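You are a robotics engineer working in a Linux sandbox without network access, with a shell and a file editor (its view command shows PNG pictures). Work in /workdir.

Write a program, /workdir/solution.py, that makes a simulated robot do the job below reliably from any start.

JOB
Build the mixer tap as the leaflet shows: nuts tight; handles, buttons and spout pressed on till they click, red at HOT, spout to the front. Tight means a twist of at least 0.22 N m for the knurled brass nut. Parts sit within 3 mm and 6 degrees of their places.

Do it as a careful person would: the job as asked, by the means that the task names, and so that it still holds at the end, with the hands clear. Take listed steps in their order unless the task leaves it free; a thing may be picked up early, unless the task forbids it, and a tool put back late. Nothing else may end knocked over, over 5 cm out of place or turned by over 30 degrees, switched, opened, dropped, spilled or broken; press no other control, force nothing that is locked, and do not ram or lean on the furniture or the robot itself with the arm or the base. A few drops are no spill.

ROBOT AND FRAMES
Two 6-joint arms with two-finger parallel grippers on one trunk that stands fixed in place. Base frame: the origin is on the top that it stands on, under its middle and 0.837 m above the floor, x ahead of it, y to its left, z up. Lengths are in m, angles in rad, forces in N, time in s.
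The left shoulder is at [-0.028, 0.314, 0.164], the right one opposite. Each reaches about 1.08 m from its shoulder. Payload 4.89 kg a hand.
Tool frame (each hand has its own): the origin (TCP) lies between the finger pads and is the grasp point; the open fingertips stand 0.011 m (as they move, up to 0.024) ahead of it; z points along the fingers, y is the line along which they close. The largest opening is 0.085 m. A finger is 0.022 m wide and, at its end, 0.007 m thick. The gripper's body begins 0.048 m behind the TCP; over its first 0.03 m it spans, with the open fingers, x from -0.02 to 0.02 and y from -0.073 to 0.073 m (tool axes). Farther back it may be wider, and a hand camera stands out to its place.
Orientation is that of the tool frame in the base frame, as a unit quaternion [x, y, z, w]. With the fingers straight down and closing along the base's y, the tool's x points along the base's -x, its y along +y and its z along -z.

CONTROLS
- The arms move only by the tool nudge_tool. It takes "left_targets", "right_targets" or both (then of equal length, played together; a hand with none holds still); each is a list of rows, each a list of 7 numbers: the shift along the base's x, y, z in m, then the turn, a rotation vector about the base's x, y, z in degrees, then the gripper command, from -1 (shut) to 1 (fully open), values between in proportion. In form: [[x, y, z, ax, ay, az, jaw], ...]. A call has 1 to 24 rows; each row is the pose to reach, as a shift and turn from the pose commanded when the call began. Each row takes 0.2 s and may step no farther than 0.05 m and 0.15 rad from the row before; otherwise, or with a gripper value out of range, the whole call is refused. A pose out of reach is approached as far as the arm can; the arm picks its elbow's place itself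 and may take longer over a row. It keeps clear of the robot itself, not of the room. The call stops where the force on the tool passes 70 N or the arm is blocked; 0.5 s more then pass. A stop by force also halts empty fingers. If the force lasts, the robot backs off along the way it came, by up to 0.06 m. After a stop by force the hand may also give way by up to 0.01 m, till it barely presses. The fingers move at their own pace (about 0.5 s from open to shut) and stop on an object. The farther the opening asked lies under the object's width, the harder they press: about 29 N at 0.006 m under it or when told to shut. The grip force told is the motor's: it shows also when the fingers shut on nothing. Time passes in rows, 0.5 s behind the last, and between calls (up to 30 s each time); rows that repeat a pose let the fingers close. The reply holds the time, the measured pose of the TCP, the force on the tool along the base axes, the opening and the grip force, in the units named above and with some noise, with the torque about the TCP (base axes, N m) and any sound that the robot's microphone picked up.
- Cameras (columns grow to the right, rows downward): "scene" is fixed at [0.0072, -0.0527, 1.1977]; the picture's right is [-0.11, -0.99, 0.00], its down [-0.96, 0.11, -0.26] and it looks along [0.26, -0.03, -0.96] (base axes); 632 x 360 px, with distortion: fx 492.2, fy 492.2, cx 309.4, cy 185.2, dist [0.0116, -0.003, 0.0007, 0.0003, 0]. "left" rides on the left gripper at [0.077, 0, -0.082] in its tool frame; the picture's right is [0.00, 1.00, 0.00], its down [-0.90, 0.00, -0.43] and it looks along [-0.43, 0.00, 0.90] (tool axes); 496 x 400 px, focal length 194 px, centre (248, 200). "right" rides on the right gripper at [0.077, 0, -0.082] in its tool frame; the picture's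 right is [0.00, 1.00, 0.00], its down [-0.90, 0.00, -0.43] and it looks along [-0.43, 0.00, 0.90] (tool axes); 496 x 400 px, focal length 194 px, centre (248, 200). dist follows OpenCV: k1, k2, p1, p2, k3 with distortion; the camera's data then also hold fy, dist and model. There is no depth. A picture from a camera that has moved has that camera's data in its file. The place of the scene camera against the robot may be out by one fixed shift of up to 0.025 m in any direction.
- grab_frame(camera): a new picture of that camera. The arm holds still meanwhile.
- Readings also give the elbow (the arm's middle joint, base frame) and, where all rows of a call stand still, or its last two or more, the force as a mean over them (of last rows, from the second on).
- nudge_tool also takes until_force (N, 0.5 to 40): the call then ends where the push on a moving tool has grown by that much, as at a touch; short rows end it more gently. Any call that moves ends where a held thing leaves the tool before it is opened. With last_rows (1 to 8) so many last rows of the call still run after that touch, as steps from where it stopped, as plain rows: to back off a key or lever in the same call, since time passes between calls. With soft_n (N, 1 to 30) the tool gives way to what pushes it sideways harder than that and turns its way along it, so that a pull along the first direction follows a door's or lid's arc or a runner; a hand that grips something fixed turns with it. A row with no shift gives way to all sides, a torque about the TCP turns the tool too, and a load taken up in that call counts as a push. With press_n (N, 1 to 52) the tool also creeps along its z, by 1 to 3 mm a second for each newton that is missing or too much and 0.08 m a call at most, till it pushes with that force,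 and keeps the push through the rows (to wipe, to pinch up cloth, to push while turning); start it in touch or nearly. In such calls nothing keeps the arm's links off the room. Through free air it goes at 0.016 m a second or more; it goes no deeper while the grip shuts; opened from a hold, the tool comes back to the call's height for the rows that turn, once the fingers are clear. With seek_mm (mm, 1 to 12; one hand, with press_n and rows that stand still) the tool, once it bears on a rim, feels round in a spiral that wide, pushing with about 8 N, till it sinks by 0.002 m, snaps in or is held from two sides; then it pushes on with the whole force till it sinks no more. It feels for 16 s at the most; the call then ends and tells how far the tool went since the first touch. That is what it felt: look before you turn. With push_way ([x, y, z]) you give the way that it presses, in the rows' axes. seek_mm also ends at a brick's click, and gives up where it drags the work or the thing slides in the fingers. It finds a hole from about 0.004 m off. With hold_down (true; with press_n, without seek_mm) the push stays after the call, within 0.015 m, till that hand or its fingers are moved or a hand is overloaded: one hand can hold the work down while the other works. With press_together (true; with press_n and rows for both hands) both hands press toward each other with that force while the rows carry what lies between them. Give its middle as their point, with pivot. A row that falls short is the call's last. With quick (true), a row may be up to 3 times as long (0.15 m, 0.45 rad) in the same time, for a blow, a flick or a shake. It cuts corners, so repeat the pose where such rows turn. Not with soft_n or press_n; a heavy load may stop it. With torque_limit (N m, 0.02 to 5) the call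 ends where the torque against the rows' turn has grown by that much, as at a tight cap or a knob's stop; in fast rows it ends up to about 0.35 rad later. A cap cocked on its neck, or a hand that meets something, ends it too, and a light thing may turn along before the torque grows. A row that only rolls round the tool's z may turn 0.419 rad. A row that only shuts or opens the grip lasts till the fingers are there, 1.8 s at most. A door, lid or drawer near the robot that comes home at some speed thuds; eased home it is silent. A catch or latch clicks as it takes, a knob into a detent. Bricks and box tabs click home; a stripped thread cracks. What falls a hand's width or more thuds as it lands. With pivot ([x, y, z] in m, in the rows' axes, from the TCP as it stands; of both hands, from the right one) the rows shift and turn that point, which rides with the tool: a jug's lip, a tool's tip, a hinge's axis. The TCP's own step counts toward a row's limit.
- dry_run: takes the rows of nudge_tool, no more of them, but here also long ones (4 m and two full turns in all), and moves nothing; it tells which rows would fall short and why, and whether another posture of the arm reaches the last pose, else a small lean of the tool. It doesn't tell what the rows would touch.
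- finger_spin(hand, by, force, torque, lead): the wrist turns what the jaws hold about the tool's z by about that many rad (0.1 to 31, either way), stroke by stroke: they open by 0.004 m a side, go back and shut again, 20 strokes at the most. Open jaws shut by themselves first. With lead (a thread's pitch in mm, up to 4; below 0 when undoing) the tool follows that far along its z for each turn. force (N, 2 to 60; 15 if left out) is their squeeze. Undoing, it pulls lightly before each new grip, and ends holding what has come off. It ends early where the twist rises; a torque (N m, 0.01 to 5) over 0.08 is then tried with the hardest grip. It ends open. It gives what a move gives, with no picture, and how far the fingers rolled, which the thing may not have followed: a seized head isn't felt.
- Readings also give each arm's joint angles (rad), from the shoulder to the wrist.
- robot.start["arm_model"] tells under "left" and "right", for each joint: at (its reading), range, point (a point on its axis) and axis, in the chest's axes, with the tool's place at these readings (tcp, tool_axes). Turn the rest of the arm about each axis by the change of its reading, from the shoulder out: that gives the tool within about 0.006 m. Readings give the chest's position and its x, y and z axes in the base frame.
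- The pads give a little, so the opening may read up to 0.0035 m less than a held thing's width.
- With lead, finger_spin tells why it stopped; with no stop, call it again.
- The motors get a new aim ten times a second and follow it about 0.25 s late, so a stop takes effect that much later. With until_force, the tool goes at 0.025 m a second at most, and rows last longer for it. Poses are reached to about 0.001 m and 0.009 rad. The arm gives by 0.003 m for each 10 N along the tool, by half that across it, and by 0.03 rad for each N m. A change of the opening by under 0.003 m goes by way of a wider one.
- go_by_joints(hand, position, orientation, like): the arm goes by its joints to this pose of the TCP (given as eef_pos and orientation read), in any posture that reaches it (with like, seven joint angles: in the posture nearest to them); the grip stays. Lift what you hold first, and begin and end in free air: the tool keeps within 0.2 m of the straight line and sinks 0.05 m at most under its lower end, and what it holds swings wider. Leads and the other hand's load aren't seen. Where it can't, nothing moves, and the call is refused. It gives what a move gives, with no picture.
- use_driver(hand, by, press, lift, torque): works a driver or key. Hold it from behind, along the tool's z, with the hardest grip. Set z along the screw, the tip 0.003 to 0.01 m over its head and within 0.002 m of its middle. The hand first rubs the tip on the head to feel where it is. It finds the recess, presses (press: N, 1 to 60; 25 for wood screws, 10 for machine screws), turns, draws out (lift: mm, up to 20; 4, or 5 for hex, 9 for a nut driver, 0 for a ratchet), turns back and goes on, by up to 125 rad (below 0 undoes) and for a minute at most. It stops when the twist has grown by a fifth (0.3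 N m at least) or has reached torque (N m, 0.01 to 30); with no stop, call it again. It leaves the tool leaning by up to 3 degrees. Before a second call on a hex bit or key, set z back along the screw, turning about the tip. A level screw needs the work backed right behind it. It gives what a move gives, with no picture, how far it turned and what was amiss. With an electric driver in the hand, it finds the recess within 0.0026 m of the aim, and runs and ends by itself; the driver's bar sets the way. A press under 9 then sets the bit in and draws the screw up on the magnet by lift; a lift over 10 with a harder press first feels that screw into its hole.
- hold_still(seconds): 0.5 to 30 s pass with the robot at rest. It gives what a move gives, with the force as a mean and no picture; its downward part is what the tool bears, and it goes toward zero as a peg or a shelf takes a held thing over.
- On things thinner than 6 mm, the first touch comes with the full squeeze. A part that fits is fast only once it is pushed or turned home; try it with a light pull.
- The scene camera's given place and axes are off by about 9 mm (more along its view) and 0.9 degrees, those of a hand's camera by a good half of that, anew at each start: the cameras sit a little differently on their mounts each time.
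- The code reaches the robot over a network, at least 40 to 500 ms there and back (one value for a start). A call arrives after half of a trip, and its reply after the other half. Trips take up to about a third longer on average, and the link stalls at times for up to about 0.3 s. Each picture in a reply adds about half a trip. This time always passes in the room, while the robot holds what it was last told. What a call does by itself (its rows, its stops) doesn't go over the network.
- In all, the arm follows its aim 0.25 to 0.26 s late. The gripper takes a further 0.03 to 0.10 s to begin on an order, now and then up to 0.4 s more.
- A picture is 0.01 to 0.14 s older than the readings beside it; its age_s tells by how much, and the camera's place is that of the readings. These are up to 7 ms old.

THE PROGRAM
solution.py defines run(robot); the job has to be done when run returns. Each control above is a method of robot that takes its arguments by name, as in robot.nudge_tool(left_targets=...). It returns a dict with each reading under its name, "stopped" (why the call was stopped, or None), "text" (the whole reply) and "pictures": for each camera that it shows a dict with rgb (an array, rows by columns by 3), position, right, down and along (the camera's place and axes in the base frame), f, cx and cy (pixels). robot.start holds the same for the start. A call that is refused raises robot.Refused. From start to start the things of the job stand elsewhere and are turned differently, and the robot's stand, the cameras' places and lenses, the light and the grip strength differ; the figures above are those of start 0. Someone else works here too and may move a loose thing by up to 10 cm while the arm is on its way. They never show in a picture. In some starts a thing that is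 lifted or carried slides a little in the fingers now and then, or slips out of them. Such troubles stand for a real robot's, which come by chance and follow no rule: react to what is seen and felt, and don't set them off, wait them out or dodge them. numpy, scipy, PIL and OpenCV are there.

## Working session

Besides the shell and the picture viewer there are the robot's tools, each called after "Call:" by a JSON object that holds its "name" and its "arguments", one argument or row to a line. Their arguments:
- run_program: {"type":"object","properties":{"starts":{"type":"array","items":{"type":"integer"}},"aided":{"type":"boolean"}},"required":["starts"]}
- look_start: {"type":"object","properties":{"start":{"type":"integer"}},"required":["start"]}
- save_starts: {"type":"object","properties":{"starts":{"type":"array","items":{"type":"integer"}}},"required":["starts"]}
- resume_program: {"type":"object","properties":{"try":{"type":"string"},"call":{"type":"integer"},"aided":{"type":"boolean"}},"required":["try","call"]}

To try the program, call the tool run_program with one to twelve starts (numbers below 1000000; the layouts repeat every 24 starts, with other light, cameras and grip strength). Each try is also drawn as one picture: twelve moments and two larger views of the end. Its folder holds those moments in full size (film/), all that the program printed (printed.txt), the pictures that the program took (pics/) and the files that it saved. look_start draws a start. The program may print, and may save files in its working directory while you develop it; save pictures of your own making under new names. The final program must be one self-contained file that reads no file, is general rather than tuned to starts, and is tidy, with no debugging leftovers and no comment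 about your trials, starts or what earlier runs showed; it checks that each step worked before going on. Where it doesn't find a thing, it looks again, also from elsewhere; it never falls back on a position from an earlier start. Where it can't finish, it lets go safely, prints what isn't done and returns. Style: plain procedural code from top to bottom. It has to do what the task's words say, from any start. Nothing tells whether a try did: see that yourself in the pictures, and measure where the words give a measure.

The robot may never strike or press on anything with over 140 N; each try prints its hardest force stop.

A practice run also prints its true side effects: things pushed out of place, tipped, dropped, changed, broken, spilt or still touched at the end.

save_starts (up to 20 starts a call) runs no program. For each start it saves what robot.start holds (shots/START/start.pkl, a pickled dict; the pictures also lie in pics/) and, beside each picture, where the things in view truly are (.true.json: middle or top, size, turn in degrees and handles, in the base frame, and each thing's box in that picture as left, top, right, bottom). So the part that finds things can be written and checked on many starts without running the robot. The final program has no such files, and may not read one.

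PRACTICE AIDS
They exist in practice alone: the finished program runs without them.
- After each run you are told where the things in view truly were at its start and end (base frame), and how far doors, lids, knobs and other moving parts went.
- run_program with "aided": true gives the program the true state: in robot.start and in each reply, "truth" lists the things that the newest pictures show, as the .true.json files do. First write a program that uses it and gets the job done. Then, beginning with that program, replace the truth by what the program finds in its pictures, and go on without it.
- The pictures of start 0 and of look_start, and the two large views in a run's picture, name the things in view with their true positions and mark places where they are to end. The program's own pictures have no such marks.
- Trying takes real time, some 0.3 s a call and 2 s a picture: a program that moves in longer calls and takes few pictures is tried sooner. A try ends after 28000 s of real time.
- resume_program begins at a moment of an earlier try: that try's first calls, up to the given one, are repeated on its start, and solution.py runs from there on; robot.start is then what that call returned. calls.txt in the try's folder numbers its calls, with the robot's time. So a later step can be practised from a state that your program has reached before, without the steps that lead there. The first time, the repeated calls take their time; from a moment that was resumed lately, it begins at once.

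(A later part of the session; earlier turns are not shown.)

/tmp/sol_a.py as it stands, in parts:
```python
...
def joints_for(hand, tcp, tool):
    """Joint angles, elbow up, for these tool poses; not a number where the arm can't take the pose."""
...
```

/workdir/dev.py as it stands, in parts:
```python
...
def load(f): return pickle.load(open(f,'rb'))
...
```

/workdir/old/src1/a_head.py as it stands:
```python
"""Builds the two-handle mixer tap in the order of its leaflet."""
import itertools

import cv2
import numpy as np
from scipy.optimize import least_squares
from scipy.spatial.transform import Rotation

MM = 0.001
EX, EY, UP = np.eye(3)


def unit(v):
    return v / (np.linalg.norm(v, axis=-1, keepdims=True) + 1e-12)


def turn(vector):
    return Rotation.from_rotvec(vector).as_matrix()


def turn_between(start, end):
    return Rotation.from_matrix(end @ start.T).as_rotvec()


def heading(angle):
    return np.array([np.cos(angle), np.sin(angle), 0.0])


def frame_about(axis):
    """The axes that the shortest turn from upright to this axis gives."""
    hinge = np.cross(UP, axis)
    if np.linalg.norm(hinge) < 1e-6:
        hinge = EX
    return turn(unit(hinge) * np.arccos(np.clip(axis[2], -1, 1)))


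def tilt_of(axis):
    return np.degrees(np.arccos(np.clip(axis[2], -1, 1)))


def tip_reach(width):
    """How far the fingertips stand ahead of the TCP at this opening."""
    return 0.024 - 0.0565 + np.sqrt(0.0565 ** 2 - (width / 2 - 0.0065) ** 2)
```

```bash
cd /workdir && cat > t21.py <<'E'
from dev import *
D=load(glob.glob('runs/030*/moves.pk')[0]); last=None
for tag,h,a,m,t in D:
    qa,qm=joints_for(h,*a),joints_for(h,*m); dq=(qa-last)*1000 if last is not None else qa*0; last=qa
    if tag in('lat','down','stay','go') and h=='left' or h=='left' and tag[:4] in('from','spir','top','slow','rand') or h=='right' and tag[:4] in ('spir','slow','from'):
        print(tag[:5],h[0],'e',np.round((m[0]-a[0])*1000,1),'eq',np.round((qm-qa)*1000,1),*(('dq',np.round(dq,1)) if tag in('lat','down','rand') else ()))
E
python3 t21.py | sed 's/  */ /g'
```

```text
from0 r e [ 0.7 -0.6 0.6] eq [-3.5 -1.6 -0.2 -1.5 -2. 0.9]
from0 r e [-0.2 -0.8 0.1] eq [-2.4 -2.8 2.1 -0.3 -2. 2. ]
from1 r e [-0.2 -0.5 -0.3] eq [-0.4 -2.1 3. 2.9 0.4 4.1]
from1 r e [-0.1 -0.5 -0.2] eq [-0.6 -2. 2.7 2.6 0.4 3.9]
from2 r e [0.6 0.4 0.2] eq [-1.4 0.9 -1.2 0.1 -2. 3. ]
from2 r e [ 0.3 0.2 -0. ] eq [-1.3 0.3 -0.1 0.5 -2. 3.1]
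from3 r e [ 0.2 -0.2 0.3] eq [-1.9 -1.1 0.2 -0.5 -2. 2.5]
from4 r e [-0.3 -0.9 -0. ] eq [-2.4 -3.1 2.6 -0.1 -2. 2. ]
from5 r e [-0. -0.5 0.1] eq [-1. -1.3 0.7 -0.5 0. 3.5]
from6 r e [0.5 0.1 0.2] eq [-1.8 0.1 -0.5 -0. -2. 2.6]
from7 r e [ 0.4 0.2 -0.5] eq [-1.5 0.9 0.8 2. -2. 3. ]
spira r e [-0.8 0.1 -0.7] eq [ 0.3 -0.8 2.6 2.3 -2. 4.8]
spira r e [-0.3 0.2 -0.5] eq [-0.3 -0.1 1.5 1.8 -2. 4.1]
spira r e [ 0.1 -0.3 -0. ] eq [-1.9 -1.2 1.1 0.3 -2. 2.5]
spira r e [-0. -0. -0.1] eq [-1.2 -0.5 0.8 0.7 -2. 3.2]
spira r e [-0.1 -0.4 0.4] eq [-1.8 -2.1 0.7 -1. -2. 2.6]
spira r e [ 0.8 -0.1 0.3] eq [-3. 0.9 -2. -2.7 -2.3 1.5]
slow r e [-0. -0.1 -0.2] eq [-1.6 0.3 -0.1 -1.4 -2.3 2.8]
slow r e [0.2 0.1 0.4] eq [-1.6 0.4 -1.9 -3. -2.3 2.9]
slow r e [ 0.1 -0.5 0.5] eq [-2.6 -1.1 -0.9 -3.6 -2.3 1.9]
slow r e [0.5 0.4 1. ] eq [-1.5 1. -3.9 -4.6 -2.3 2.9]
slow r e [ 0.7 -0.4 0.4] eq [-3.4 0. -1.5 -3.1 -2.3 1.1]
slow r e [ 0.2 -0.1 0.9] eq [-2. -0.5 -2.5 -4.6 -2.3 2.5]
slow r e [ 0.4 -0.2 0.6] eq [-2.5 -0.1 -2. -3.7 -2.3 2. ]
slow r e [-0.3 -0. 0.4] eq [-0.9 -0.5 -1.1 -3.2 -2.3 3.5]
slow r e [ 0.8 -0.2 0.5] eq [-2.9 -0.4 -0.9 -1. -2. -0.2]
slow r e [ 0.3 -1. 0.2] eq [-3.6 -2.7 1.8 -0.6 -2. -0.9]
go l e [-0.3 0.3 -0.4] eq [ 1.9 0.5 0.2 -0.4 3.8 1.1]
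stay l e [-0.1 0.6 -0.1] eq [ 1.3 -0.2 0.2 -1.2 3.8 0.4]
stay l e [-0.1 0.6 -0.1] eq [ 1.3 -0.2 0.2 -1.2 3.8 0.4]
down l e [-0.2 0.5 -0.3] eq [ 0.9 -1.2 2.6 2.7 2.5 0. ] dq [0. 2.7 5.2 7.9 0. 0. ]
down l e [-0. -0.7 0.2] eq [ 2.7 2.4 -3.6 -2.3 3.8 1.8] dq [0. 2.8 5.1 7.9 0. 0. ]
down l e [-0.1 0. 0.7] eq [ 2. 0.3 -2.6 -3.4 3.8 1.1] dq [0. 2.9 5.1 7.9 0. 0. ]
down l e [-0.3 0. 0. ] eq [ 2.3 0.8 -1.2 -1.6 3.8 1.4] dq [0. 2.9 5. 8. 0. 0. ]
down l e [-0.1 0. 0.3] eq [ 2. 0.7 -1.9 -2.4 3.8 1.1] dq [0. 3. 5. 8. 0. 0.]
down l e [-0.1 0. 0. ] eq [ 2. 1. -1.4 -1.6 3.8 1.1] dq [0. 3. 4.9 8. 0. 0. ]
stay l e [-0.1 0.1 0.1] eq [ 1.9 0.6 -1.3 -1.8 3.8 1. ]
lat l e [-0.6 0.1 0.1] eq [ 2.6 0.2 -0.8 -1.8 3.8 1.8] dq [-0.8 0.5 -0.5 -0.1 0. -0.8]
lat l e [-1.1 0.1 0.1] eq [ 3.4 -0.3 -0.3 -1.7 3.8 2.5] dq [-0.8 0.5 -0.5 -0.1 0. -0.8]
lat l e [-0.6 0. 0.2] eq [ 2.8 0.3 -1.2 -2.1 3.8 1.9] dq [-0.8 0.5 -0.5 -0.1 0. -0.8]
lat l e [-0.1 -0.2 0. ] eq [ 2.2 1.4 -1.9 -1.6 3.8 1.4] dq [-0.8 0.5 -0.5 -0.1 0. -0.8]
lat l e [-0.6 -0.2 0. ] eq [ 3. 0.9 -1.4 -1.6 3.8 2.1] dq [-0.8 0.5 -0.5 -0.1 0. -0.8]
lat l e [-0.1 -0.2 0.1] eq [ 2.2 1.3 -2.1 -1.9 3.8 1.4] dq [ 0.8 -0.5 0.5 0.1 0. 0.8]
lat l e [ 0.4 -0.2 0. ] eq [ 1.5 1.9 -2.4 -1.7 3.8 0.6] dq [ 0.8 -0.5 0.5 0.1 0. 0.8]
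lat l e [-0.2 0.3 1.2] eq [ 1.8 -1. -2.5 -4.7 3.8 0.9] dq [ 0.8 -0.5 0.5 0.1 0. 0.8]
lat l e [0.4 0.3 1.1] eq [ 0.8 -0.3 -3. -4.5 3.8 -0. ] dq [ 0.8 -0.5 0.5 0.1 0. 0.8]
lat l e [-0. 0.1 0.9] eq [ 1.1 -1.4 -0.6 -0.6 2.5 0.2] dq [ 0.8 -0.5 0.5 0.1 0. 0.8]
lat l e [ 0.1 -0.4 0.8] eq [ 2.2 1.2 -3.9 -3.9 3.8 1.3] dq [-0.6 -1.1 1.2 0.1 0. -0.6]
lat l e [ 0.1 -0.9 0.9] eq [ 2.8 2.2 -5.3 -4.3 3.8 1.9] dq [-0.6 -1.1 1.2 0.1 0. -0.6]
lat l e [ 0.1 -0.4 1. ] eq [ 1.5 -0.3 -2.1 -1. 2.5 0.7] dq [-0.6 -1.1 1.2 0.1 0. -0.6]
lat l e [ 0.1 0.2 -0.1] eq [ 0.8 -0.5 1.2 2.1 2.5 -0.1] dq [-0.6 -1.1 1.2 0.1 0. -0.6]
lat l e [ 0.1 -0.2 -0.1] eq [ 1.9 1.7 -1.9 -1.4 3.8 1.1] dq [-0.6 -1.1 1.2 0.1 0. -0.6]
lat l e [ 0.1 0.3 -0.1] eq [ 1.3 0.6 -0.7 -1.2 3.8 0.4] dq [ 0.6 1.1 -1.2 -0.1 0. 0.6]
lat l e [-0.9 -0.3 -0.2] eq [ 3.6 1.1 -1. -1. 3.8 2.7] dq [ 0.6 1.1 -1.2 -0.1 0. 0.6]
lat l e [-0.9 0.2 -0.2] eq [ 3. -0. 0.2 -0.9 3.8 2.1] dq [ 0.6 1.1 -1.2 -0.1 0. 0.6]
lat l e [-1. 0. -0.1] eq [ 3.4 0.2 -0.3 -1.2 3.8 2.5] dq [ 0.6 1.1 -1.2 -0.1 0. 0.6]
lat l e [-0.5 0.2 0.5] eq [ 2.4 -0.3 -1.3 -2.8 3.8 1.5] dq [ 0.6 1.1 -1.2 -0.1 0. 0.6]
rand l e [0. 0.3 0.7] eq [ 1.5 -0.2 -2.1 -3.4 3.8 0.6] dq [ 0.9 2.5 -10.1 -7.6 0. 0.9]
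rand l e [-0.5 0.5 1.2] eq [ 1.3 -3. 0.6 -1.1 2.5 0.5] dq [-1.9 -8.3 -0.8 -9.1 0. -1.9]
rand l e [-0.8 -0.3 1.2] eq [ 3.4 -0.2 -3.5 -4.8 3.8 2.5] dq [ 1.4 11.2 -0.1 11.1 0. 1.4]
rand l e [-0.6 -0.7 1.1] eq [ 2.7 0.3 -3.5 -3.7 1.9 1.8] dq [-7.6 7.7 -3.1 4.6 0. -7.6]
rand l e [-1.2 -0. 0.7] eq [ 3.6 -0.7 -1.4 -3.3 3.8 2.7] dq [ 0. -0.9 -6.1 -7. 0. 0. ]
rand l e [-0.3 -0.4 0.8] eq [ 2.7 0.8 -3.3 -3.7 3.8 1.8] dq [-0.2 2.2 3.5 5.7 0. -0.2]
rand l e [-1. 0.3 0.4] eq [ 2.9 -1. -0.2 -2.3 3.8 2. ] dq [ 1.6 5.9 -12.4 -6.5 0. 1.6]
rand l e [-0.5 -0.4 0.8] eq [ 3.1 0.5 -3.1 -3.6 3.8 2.2] dq [-1.3 21.4 -4.4 17. 0. -1.3]
rand l e [ 0.3 -0.1 0.5] eq [ 0.6 0.6 -2.1 -2.1 1.9 -0.3] dq [-12.1 -11. 21.5 10.5 0. -12.1]
rand l e [-0.4 -0.1 0.8] eq [ 2. -1.3 -0.3 -0.2 2.5 1.1] dq [ 3.4 -4.6 12.5 7.9 0. 3.4]
rand l e [-0.3 -0.1 -0. ] eq [ 2.4 0.8 -1.2 -1.5 3.8 1.5] dq [ 3.6 -1. -3.4 -4.4 0. 3.6]
rand l e [-0.3 0.2 0.3] eq [ 1.4 -1.3 1.1 1.1 2.5 0.5] dq [ 0.8 -2.3 4.2 1.9 0. 0.8]
rand l e [ 0.3 -0.4 0.6] eq [ 1.8 1.6 -3.8 -3.3 3.8 1. ] dq [5. 2.7 4.9 7.6 0. 5. ]
rand l e [ 0.9 -0.4 -0.4] eq [ 0.9 3. -2.8 -1. 3.8 -0. ] dq [ 4.1 10.7 -3.2 7.4 0. 4.1]
from0 l e [ 0.1 -1. 0.5] eq [ 2.9 2.9 -4.9 -3.2 3.8 2. ]
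from0 l e [-0.2 -0.2 0.8] eq [ 2.4 0.6 -3.2 -3.7 3.8 1.5]
from1 l e [ 0.5 -0.5 -0.2] eq [ 1. 1.5 -0.7 2.1 2.5 0.2]
from1 l e [-0.3 -1. 0.1] eq [ 2.9 1.5 -1.6 1.3 2.5 2. ]
from2 l e [ 0.7 -0.9 0.3] eq [ 1.8 3.4 -4.9 -2.7 3.8 1. ]
from2 l e [0.2 0.1 0.1] eq [ 1.4 1. -1.7 -1.8 3.8 0.5]
from3 l e [ 0.1 -0.6 0.8] eq [ 1.8 0.4 -2.3 -0.5 2.5 0.9]
from4 l e [0.1 0.3 0.5] eq [ 1.3 0.1 -1.8 -2.8 3.8 0.4]
from5 l e [-0.2 0.3 0.6] eq [ 1.8 -0.3 -1.6 -3.1 3.8 0.9]
from6 l e [0.1 0.4 0.6] eq [ 1.2 -0.2 -1.7 -3.1 3.8 0.3]
from7 l e [-0.5 -0.4 0.7] eq [ 3.1 0.8 -3.2 -3.5 3.8 2.2]
spira l e [ 0.2 -0.3 0.7] eq [ 1.9 1.3 -3.7 -3.5 3.8 1. ]
spira l e [ 0.2 -0.5 0.9] eq [ 2.1 1.5 -4.5 -4.1 3.8 1.3]
spira l e [-0.5 0.1 0.3] eq [ 2.5 0.1 -1.3 -2.3 3.8 1.6]
spira l e [ 0.3 -0.1 1.2] eq [ 0.8 -0.8 -2. -1.5 2.5 -0. ]
spira l e [-0.3 0.2 0.7] eq [ 2.1 -0.3 -1.9 -3.3 3.8 1.2]
spira l e [-0. -0.1 0.1] eq [ 2. 1.2 -1.9 -1.9 3.8 1.1]
top l e [-0.1 -1.8 0.1] eq [ 5.4 4.6 -5.2 -0.5 6.3 4.5]
slow l e [0.3 0. 0.2] eq [ 1.4 1.2 -2.2 -2.1 3.8 0.5]
slow l e [ 0.2 -0.2 0.8] eq [ 1.8 1. -3.6 -3.8 3.8 0.9]
top l e [-0.1 0.7 0.6] eq [ 0.2 -1.5 -0.1 -2.2 1.9 -0.7]
slow l e [-0.3 -0.3 -0.1] eq [ 2.7 1.5 -1.7 -1.3 3.8 1.8]
slow l e [0.6 0. 0.1] eq [ 0.9 1.6 -2.3 -1.9 3.8 0. ]
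top l e [ 1.2 -0.3 1.1] eq [-0. -0.2 -1.9 1.2 3.1 -0.9]
slow l e [ 0.2 -0.5 0.7] eq [ 2.1 1.8 -4.2 -3.5 3.8 2.9]
slow l e [ 0.2 -0.5 1.2] eq [ 2.1 1.3 -5. -4.9 3.8 2.9]
top l e [ 0.2 -0.3 0. ] eq [ 1.5 -0.3 1.2 4.2 3.1 0.6]
slow l e [-0.2 0.1 0.8] eq [ 1.4 -1.3 -0.3 -0.3 2.5 0.5]
slow l e [ 0.2 0. -0.2] eq [ 1.5 1.5 -1.4 -1.1 3.8 0.7]
top l e [-1.3 0.6 0. ] eq [ 2.8 -0.6 -0.2 -3.8 3.3 3.6]
slow l e [-0.2 -0.8 0.2] eq [ 3.1 2.5 -3.6 -2.3 3.8 3.9]
slow l e [-0.3 -0.3 2. ] eq [ 2.7 -0.3 -5.4 -6.9 3.8 3.4]
```

```bash
cd /workdir && ls && wc -l src/*.py && cat build.sh && cat src/a_head.py src/b_robot.py src/c_kit.py src/d_room.py
```

```text
__pycache__
build.sh
cache
calib.py
dev.py
dev0.py
devtail.py
e1.py
e2.py
e3.py
e4.py
e5.py
e6.py
e7.py
e8.py
e9.py
explib.py
fake.py
flow.py
geo.py
kin.py
layouts.pkl
layouts.py
lg.sh
mk.sh
old
par.sh
pics
prep.py
rect.py
runs
sheet.py
shots
solution.py
src
start0
t1.py
t10.py
t11.py
t12.py
t13.py
t14.py
t15.py
t16.py
t17.py
t18.py
t19.py
t2.py
t20.py
t21.py
t3.py
t4.py
t5.py
t6.py
t7.py
t8.py
t9.py
t_cal.py
truthlist.py
v
x1.py
   86 src/a_head.py
  141 src/b_robot.py
   83 src/c_kit.py
   70 src/d_room.py
  157 src/e_move.py
  106 src/f_cam.py
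  100 src/g_fit.py
  256 src/h_find.py
   87 src/i_look.py
  150 src/j_grip.py
  227 src/k_steps.py
   45 src/z_run.py
 1508 total
#!/bin/bash
# ./build.sh [dev]
cat src/[a-z]_*.py > solution.py
if [ "$1" = dev ]; then cat devtail.py >> solution.py; fi
python3 -m py_compile solution.py && wc -l solution.py
"""Builds the two-handle mixer tap in the order of its leaflet."""
import itertools
from types import SimpleNamespace

import cv2
import numpy as np
from scipy.ndimage import maximum_filter
from scipy.optimize import least_squares
from scipy.spatial.distance import cdist
from scipy.spatial.transform import Rotation

MM = 0.001
DEG = np.pi / 180
EX, EY, UP = np.eye(3)
HANDS = ("left", "right")
now = SimpleNamespace()  # what the program knows of the robot and of the things round it


class Trouble(Exception):
    """A step did not work; it may be tried again."""


def length(v):
    return np.linalg.norm(v, axis=-1)


def unit(v):
    return v / (length(v)[..., None] + 1e-12)


def dot(a, b):
    return (a * b).sum(-1)


def wrap(angle, period=2 * np.pi):
    return (angle + period / 2) % period - period / 2


def turn(vector):
    return Rotation.from_rotvec(vector).as_matrix()


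def turn_between(start, end):
    return Rotation.from_matrix(end @ start.T).as_rotvec()


def heading(angle):
    return np.stack([np.cos(angle), np.sin(angle), 0.0 * angle], -1)


def bearing(v):
    return np.arctan2(v[..., 1], v[..., 0])


def level(v):
    return v * [1, 1, 0]


def frame_about(axis):
    """Axes with this z and a level y."""
    hinge = np.cross(UP, axis)
    hinge = unit(hinge) if length(hinge) > 1e-6 else EY
    return np.column_stack([np.cross(hinge, axis), hinge, axis])


def tilt_of(axes):
    return np.arccos(np.clip(axes[2, 2], -1, 1))


def pointing(yaw, lean=0.0):
    """Tool axes: fingers down, leaning toward the yaw; the camera is on the far side from it."""
    ahead, lean = heading(np.asarray(yaw, float)), np.asarray(lean, float)[..., None]
    x, z = -ahead * np.cos(lean) - UP * np.sin(lean), ahead * np.sin(lean) - UP * np.cos(lean)
    return np.stack([x, np.cross(z, x), z], -1)


def ring(radius, height, count=48):
    return radius * heading(np.arange(count) * 2 * np.pi / count) + height * UP


def spread(corners, step):
    """Points on the line through the corners, at most a step apart."""
    corners = np.asarray(corners, float)
    legs = [np.linspace(a, b, int(np.ceil(length(b - a) / step)), endpoint=False) for a, b in zip(corners, corners[1:])]
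    return np.vstack(legs + [corners[-1:]])


# ---------------------------------------------------------------- the robot's build

SIDE = {"left": -1, "right": 1}
UPPER_ARM, FOREARM, WRIST_OUT, WRIST_ACROSS, HAND_LENGTH = 0.425, 0.392, 0.1, 0.134, 0.242
JOINT_LOW, JOINT_HIGH = np.array([[-2.94, -1.6, 0.35, -1.1, 0.35, -3.0], [2.94, 1.9, 2.8, 4.7, 2.8, 3.0]])
FULL_OPENING = 0.085
PAD_HALF_WIDTH = 0.011


def other(hand):
    return HANDS[hand == "left"]


def arm_base(hand):
    return np.array([0.06, -0.42 * SIDE[hand], 0.164])


def arm_chain(hand, joints):
    """The places of an arm's joints, from its foot to the TCP, and the tool's axes."""
    side, (swing, shoulder, elbow, wrist, bend, roll) = SIDE[hand], np.moveaxis(joints, -1, 0)[..., None]
    ahead = heading(side * swing[..., 0])
    across = side * np.cross(UP, ahead)
    slope = shoulder + elbow - wrist
    out, below = np.cos(slope) * ahead - np.sin(slope) * UP, -np.sin(slope) * ahead - np.cos(slope) * UP
    z = np.sin(bend) * below + np.cos(bend) * across
    x = -np.cos(roll) * out - side * np.sin(roll) * np.cross(z, out)
    links = [arm_base(hand) + 0 * ahead, 0.138 * across, UPPER_ARM * (np.sin(shoulder) * ahead + np.cos(shoulder) * UP),
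             -0.131 * across, FOREARM * (np.sin(shoulder + elbow) * ahead + np.cos(shoulder + elbow) * UP),
             0.127 * across, WRIST_OUT * out, HAND_LENGTH * z]
    return np.cumsum(np.stack(links, -2), -2), np.stack([x, np.cross(z, x), z], -1)


def tool_pose(hand, joints):
    chain, tool = arm_chain(hand, joints)
    return chain[..., -1, :], tool


def joints_for(hand, tcp, tool):
    """Joint angles, elbow up, for these tool poses; not a number where the arm can't take the pose."""
    side, z = SIDE[hand], tool[..., 2]
    wrist = tcp - HAND_LENGTH * z - arm_base(hand)
    with np.errstate(invalid="ignore"):
        swing = wrap(bearing(wrist) - side * np.arcsin(WRIST_ACROSS / length(level(wrist))))
        ahead = heading(swing)
        across = side * np.cross(UP, ahead)
        below = unit(z - dot(z, across)[..., None] * across)
        out = side * np.cross(below, across)
        reach = wrist - WRIST_OUT * out
        far, high = dot(reach, ahead), reach[..., 2]
        elbow = np.arccos((far ** 2 + high ** 2 - UPPER_ARM ** 2 - FOREARM ** 2) / (2 * UPPER_ARM * FOREARM))
    shoulder = np.arctan2(far, high) - np.arctan2(FOREARM * np.sin(elbow), UPPER_ARM + FOREARM * np.cos(elbow))
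    slope = np.arctan2(-out[..., 2], dot(out, ahead))
    roll = np.arctan2(-side * dot(tool[..., 0], np.cross(z, out)), -dot(tool[..., 0], out))
    joints = np.stack([side * swing, shoulder, elbow, wrap(shoulder + elbow - slope - 1.8) + 1.8,
                       np.arctan2(dot(z, below), dot(z, across)), roll + 0 * swing], -1)
    return np.where(((joints > JOINT_LOW) & (joints < JOINT_HIGH)).all(-1, keepdims=True), joints, np.nan)


def tip_reach(width):
    """How far the fingertips stand ahead of the TCP at this opening."""
    return 0.024 - 0.0565 + np.sqrt(0.0565 ** 2 - (width / 2 - 0.0065) ** 2)


def hand_boxes(width):
    """Low and high corners, in the tool frame, of boxes round the hand's +y half: six of the gripper, three behind."""
    half, tip = width / 2 / MM, tip_reach(width) / MM
    boxes = np.array([(-11, 11, half, half + 7, tip - 38, tip), (-10, 10, half + 7, half + 13, tip - 42, tip - 6),
                      (-14, 14, half, half + 22, tip - 52, tip - 39), (-18, 18, half * 0.8, half + 33, tip - 66, tip - 46),
                      (-19, 19, half * 0.4, min(half + 45, 73), -95, tip - 66), (-20, 20, 0, 30, -100, -49),
                      (-58, -32, 0, 18, -122, -79), (60, 102, 0, 17, -117, -80), (36, 70, 0, 8, -122, -99)]) * MM
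    return boxes[:, 0::2], boxes[:, 1::2]


def hand_corners(width):
    low, high = hand_boxes(width)
    corners = np.concatenate([low + (high - low) * pick for pick in itertools.product((0, 0.5, 1), (0, 1), (0, 1))])
    return np.concatenate([corners, corners * [1, -1, 1]])


# Balls along the arm: the link of the chain, how far along it, the radius.
ARM_BALLS = np.array([(link, along, radius) for link, first, last, count, radius in
                      [(0, 0, 1.15, 4, 0.064), (1, 0.12, 1, 9, 0.058), (2, -0.15, 1, 3, 0.06), (3, 0.12, 1, 9, 0.046),
                       (4, -0.1, 1.1, 4, 0.046), (5, -0.2, 1.1, 4, 0.046), (6, -0.05, 0.52, 6, 0.042)]
                      for along in np.linspace(first, last, count)])
INNER_ARM, WRIST = ARM_BALLS[:, 0] < 2, ARM_BALLS[:, 0] > 3


def arm_balls(chain):
    link = ARM_BALLS[:, 0].astype(int)
    return chain[..., link, :] + ARM_BALLS[:, 1:2] * (chain[..., link + 1, :] - chain[..., link, :])


def with_radius(points, radius):
    return np.concatenate([points, np.broadcast_to(radius, points.shape[:-1])[..., None]], -1)


def trunk_balls():
    """The arms' feet and the camera's pole between them, as rows of x, y, z and radius."""
    feet = [(*arm_base(hand)[:2], z, r) for hand in HANDS for z, r in ((0, 0.088), (0.035, 0.086), (0.07, 0.08), (0.115, 0.078))]
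    pole = [(0.02, 0, z, 0.072) for z in (0.01, 0.05, 0.09)] + [(-0.025, 0, z, 0.02) for z in np.arange(0.15, 0.7, 0.025)]
    return np.array(feet + pole)


def gap_to_boxes(points, low, high):
    """Distances from points (..., 3) to boxes; below zero inside."""
    beyond = np.maximum(low - points[..., None, :], points[..., None, :] - high)
    return length(np.maximum(beyond, 0)) + np.minimum(beyond.max(-1), 0)


def hand_gap(tcp, tool, width, balls):
    """For each tool pose, the least distance from the hand's boxes to the balls (x, y, z, radius)."""
    local = np.einsum("nmi,nij->nmj", balls[..., :3] - tcp[:, None], tool)
    local[..., 1] = abs(local[..., 1])
    pose, ball = np.nonzero(length(local - [0.02, 0, -0.055]) - balls[..., 3] < 0.135)
    low, high = hand_boxes(width)
    gaps = np.full(len(tcp), 0.03)
    radii = np.broadcast_to(balls[..., 3], local.shape[:2])[pose, ball]
    np.minimum.at(gaps, pose, gap_to_boxes(local[pose, ball], low, high).min(-1, initial=1) - radii)
    return gaps


def ball_gap(centres, radii, balls):
    """For each set of centres (n, m, 3), the least distance from its balls to the other balls."""
    if not len(balls):
        return np.ones(len(centres))
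    gaps = (cdist(centres.reshape(-1, 3), balls[:, :3]) - balls[:, 3]).min(1)
    return (gaps.reshape(centres.shape[:2]) - radii).min(1)


def robot_gap(hand, joints, width, other_joints):
    """For each posture, the room to spare between the arm and itself, the trunk and the other arm."""
    chain, tool = arm_chain(hand, joints)
    balls, radii = arm_balls(chain), ARM_BALLS[:, 2]
    other_chain, other_tool = arm_chain(other(hand), other_joints)
    other_hand = other_chain[-1] + hand_corners(FULL_OPENING)[::2] @ other_tool.T
    fixed = np.vstack([trunk_balls(), with_radius(arm_balls(other_chain), radii + 0.016), with_radius(other_hand, 0.03)])
    folded = length(balls[:, WRIST, None] - balls[:, None, INNER_ARM]) - radii[WRIST, None] - radii[INNER_ARM] - 0.02
    outer = ARM_BALLS[:, 0] > 1
    return np.min([ball_gap(balls[:, outer], radii[outer], fixed), folded.min((1, 2)), hand_gap(chain[:, -1], tool, width, fixed),
                   hand_gap(chain[:, -1], tool, width, with_radius(balls, radii + 0.016)[:, ~WRIST])], 0)


# ---------------------------------------------------------------- the kit

def shape(pieces=(), loops=(), rods=(), slab=None, studs=(), bore=-1):
    """A shape from measures in mm, its foot at the origin.

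    pieces: convex round bodies as (radius, height) from below; loops: further edges that show; rods: (end, end, radius);
    slab: half length, half width and height of a flat base; studs: (x, y, radius, top) of what stands on it;
    bore: the radius of a hole right through it.
    """
    balls = [with_radius(ring(r, z, int(r + 3)), 0.0) for piece in pieces for r, z in spread(piece, 8)]
    balls += [with_radius(spread([a, b], r), r) for a, b, r in rods]
    balls += [with_radius(ring(r, z, int(r + 3)) + [x, y, 0], 0.0) for x, y, r, top in studs for z in np.arange(top, 12, -8)]
    if slab:
        rim = np.array([(1, 1, 1), (-1, 1, 1), (-1, -1, 1), (1, -1, 1), (1, 1, 1)]) * slab
        loops, balls = [spread(rim, 10)[:-1], *loops], balls + [with_radius(spread(rim, 6), 0.0)]
    balls = np.vstack(balls) * MM
    low, high = (balls[:, :3] - balls[:, 3:]).min(0), (balls[:, :3] + balls[:, 3:]).max(0)
    return SimpleNamespace(pieces=[np.array(piece) * MM for piece in pieces], loops=[loop * MM for loop in loops],
                           rods=[(np.array(a) * MM, np.array(b) * MM, r * MM) for a, b, r in rods], slab=slab and np.array(slab) * MM,
                           bore=bore * MM, balls=balls, middle=(low + high) / 2, height=high[2],
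                           size=(length(balls[:, :3] - (low + high) / 2) + balls[:, 3]).max())


FOOT = [[(9, 0), (9, 8)], [(12.5, 8), (12.5, 10.5)]]
SWAN_NECK = [(0, 0, 30)] + [(52 - 52 * np.cos(a), 0, 63 + 52 * np.sin(a)) for a in np.linspace(0, np.pi, 9)] + [(104, 0, 44)]
CROSS = [EX, EY, -EX, -EY]
BUTTON = shape([[(8.8, 0), (8.8, 8.5), (7.8, 10)]])
SHAPES = {
    "seal": shape([[(8.6, 0), (9, 0.6), (9, 5.4), (8.6, 6)]], [ring(3.8, 6)]),
    "riser": shape(FOOT + [[(7.5, 10.5), (7.5, 102)]], [ring(7.5, 102)]),
    "cartridge": shape(FOOT + [[(8.9, 10.5), (8.9, 26), (8.3, 26.6)], [(3.9, 26.6), (3.9, 52), (3.2, 52.6)]]),
    "nut": shape([[(18, 0), (18, 14.3), (17.3, 15)]], [ring(17.7, 14.7), ring(10, 15), ring(13, 0)]),
    "cover": shape([[(22, 0), (22, 17), (21, 23), (18, 28), (13, 32.5), (8, 34)]], [ring(4.7, 34)]),
    "handle": shape([[(9, 0), (9, 22), (8, 23)], [(3.5, 23), (3.5, 29)]],
                    rods=[(way * a + 17 * UP, way * 22.5 + 17 * UP, r) for way in CROSS for a, r in ((10, 3.7), (22.45, 5.8))]),
    "red button": BUTTON,
    "blue button": BUTTON,
    "spring": shape([[(12, 0), (12, 60)]], [ring(9, 60)]),
    "collar": shape([[(14, 0), (14, 10)]], [ring(14, 10), ring(8.5, 10), ring(8.5, 0)], bore=8.5),
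    "spout": shape([[(12, 0), (12, 24)]], rods=[(a, b, 8) for a, b in zip(SWAN_NECK, SWAN_NECK[1:])]),
    "socket": shape([[(25, 14), (25, 16.5), (22, 20)], [(22, 20), (22, 43.6)], [(13, 45.5), (13, 56)]],
                    [ring(22, 43.6), ring(13, 56), ring(10.3, 56)]),
    "plate": shape(slab=(120, 55, 12), loops=[ring(8.5, 12) + [x, -38, 0] for x in (-90, 90)],
                   rods=[((18 * k, 0, 28), (58 * k, 0, 28), 12) for k in (-1, 1)]),
    "tray": shape(slab=(128.5, 149, 10), studs=[(-97.5, 119 - 60 * k, r, top) for k in range(5) for r, top in ((6, 19), (3, 25))]
                  + [(97.5, y, 13, 16) for y in (123, 73, 24)] + [(32.5, y, 15, 13) for y in (114, 38)]
                  + [(-32.5, y, 10, 13) for y in (118, 56, -7, -64)] + [(-32.5, -123, 7, 35), (97.5, -28, 7, 30), (97.5, -132, 8, 44)]),
}
SOCKET_SPACING, RED_DOT, BLUE_DOT = 0.076, np.array([-0.09, -0.038, 0]), np.array([0.09, -0.038, 0])


def thing(kind, origin, axes=np.eye(3)):
    return SimpleNamespace(kind=kind, shape=SHAPES[kind], origin=np.asarray(origin, float), axes=axes)


def shifted(part, shift, spin=np.eye(3), pivot=np.zeros(3)):
    return thing(part.kind, pivot + shift + spin @ (part.origin - pivot), spin @ part.axes)


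def without(parts, part):
    return [each for each in parts if each is not part]


def middle_of(part):
    return part.origin + part.axes @ part.shape.middle


def balls_of(parts):
    return np.vstack([np.zeros((0, 4))] + [with_radius(p.origin + p.shape.balls[:, :3] @ p.axes.T, p.shape.balls[:, 3]) for p in parts])


def inside(form, points, skin):
    """Which points, in a shape's own frame, lie deeper than the skin in it."""
    radii, found = np.hypot(points[..., 0], points[..., 1]), np.zeros(points.shape[:-1], bool)
    for piece in form.pieces:
        found |= radii < np.interp(points[..., 2], piece[:, 1], piece[:, 0], left=0, right=0) - skin
    found &= radii > form.bore + skin
    for a, b, radius in form.rods:
        along = np.clip((points - a) @ (b - a) / dot(b - a, b - a), 0, 1)
        found |= length(points - a - along[..., None] * (b - a)) < radius - skin
    return found


# ---------------------------------------------------------------- room to move

# Space that the arms keep out of, as low and high corners: wall, wall cupboards, the sink's side and its tap, the counter's end.
KEEP_OUT = np.array([[(0.68, -2, -1), (2, 2, 2)], [(0.36, -2, 0.64), (2, 2, 2)], [(0, 0.6, -1), (2, 2, 2)],
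                     [(0.48, 0.2, -1), (2, 0.5, 0.4)], [(-0.15, -2, -1), (2, -0.77, 0.26)], [(-0.15, -2, -1), (0.06, -0.6, 0.14)]])
LEAFLET_LEAN, LEAFLET_LENGTH, LEAFLET_WIDTH = 36 * DEG, 0.328, 0.42
TRAVEL_FLOOR, TRAVEL_GAP = 0.062, 0.018


def things():
    return [now.tray] * bool(now.tray) + now.tap + now.loose


def leaflet_block(foot, width):
    return foot, turn(EY * LEAFLET_LEAN), np.array([-0.004, -width / 2, 0]), np.array([0.2, width / 2, LEAFLET_LENGTH])


def room_gap(points):
    """Distances from points to the room's fittings and the leaflet."""
    foot, axes, low, high = now.leaflet
    return np.minimum(gap_to_boxes(points, KEEP_OUT[:, 0], KEEP_OUT[:, 1]).min(-1),
                      gap_to_boxes((points - foot) @ axes, low[None], high[None])[..., 0])


def ground_gap(points, parts):
    """Distances from points to the counter and the slabs on it. Height is well known, so it counts threefold."""
    stretch = np.array([1, 1, 3])
    gaps = [3 * points[..., 2]]
    for part in parts:
        if part.shape.slab is not None:
            high = part.shape.slab[None] * stretch
            gaps.append(gap_to_boxes((points - part.origin) @ part.axes * stretch, -high, high)[..., 0])
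    return np.min(gaps, 0)


def carried(tcp, tool, points):
    return tcp[:, None] + np.einsum("nij,mj->nmi", tool, points)


def balls_near(parts, places, reach):
    balls = balls_of(parts)
    return balls[((balls[:, :3] > places.min(0) - reach) & (balls[:, :3] < places.max(0) + reach)).all(1)]


def scene_gap(hand, joints, width, parts):
    """For each posture, how near the hand and the arm come to these things and the room."""
    chain, tool = arm_chain(hand, joints)
    tcp, outer = chain[:, -1], ARM_BALLS[:, 0] > 0
    corners, arm, radii = carried(tcp, tool, hand_corners(width)), arm_balls(chain)[:, outer], ARM_BALLS[outer, 2]
    return np.min([hand_gap(tcp, tool, width, balls_near(parts, tcp, 0.17)), ground_gap(corners, parts).min(1),
                   room_gap(corners[:, ::2]).min(1), (np.minimum(room_gap(arm), arm[..., 2] - 0.015) - radii).min(1),
                   ball_gap(arm[:, -14:], radii[-14:] + 0.005, balls_of(parts)[::9])], 0)


def travel_gap(hand, joints):
    """As scene_gap for the hand with its load, kept over the height of the small parts; -1 where it meets the robot."""
    width = max(now.jaw[hand], width_of(hand))
    tcp, tool = tool_pose(hand, joints)
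    gaps, lowest = scene_gap(hand, joints, width, things()), carried(tcp, tool, hand_corners(width))[..., 2].min(1)
    if now.load:
        balls = balls_of([now.load])
        balls = balls[::1 + len(balls) // 45]
        load = carried(tcp, tool, balls[:, :3])
        gaps = np.min([gaps, ball_gap(load, balls[:, 3], balls_near(things(), tcp, 0.17)), (room_gap(load) - balls[:, 3]).min(1),
                       ball_gap(load, balls[:, 3], trunk_balls())], 0)
        lowest = np.minimum(lowest, load[..., 2].min(1))
    free = robot_gap(hand, joints, width, joints_of(other(hand))) > -0.004
    return np.where(free, np.minimum(gaps, lowest - now.floor), -1)
```

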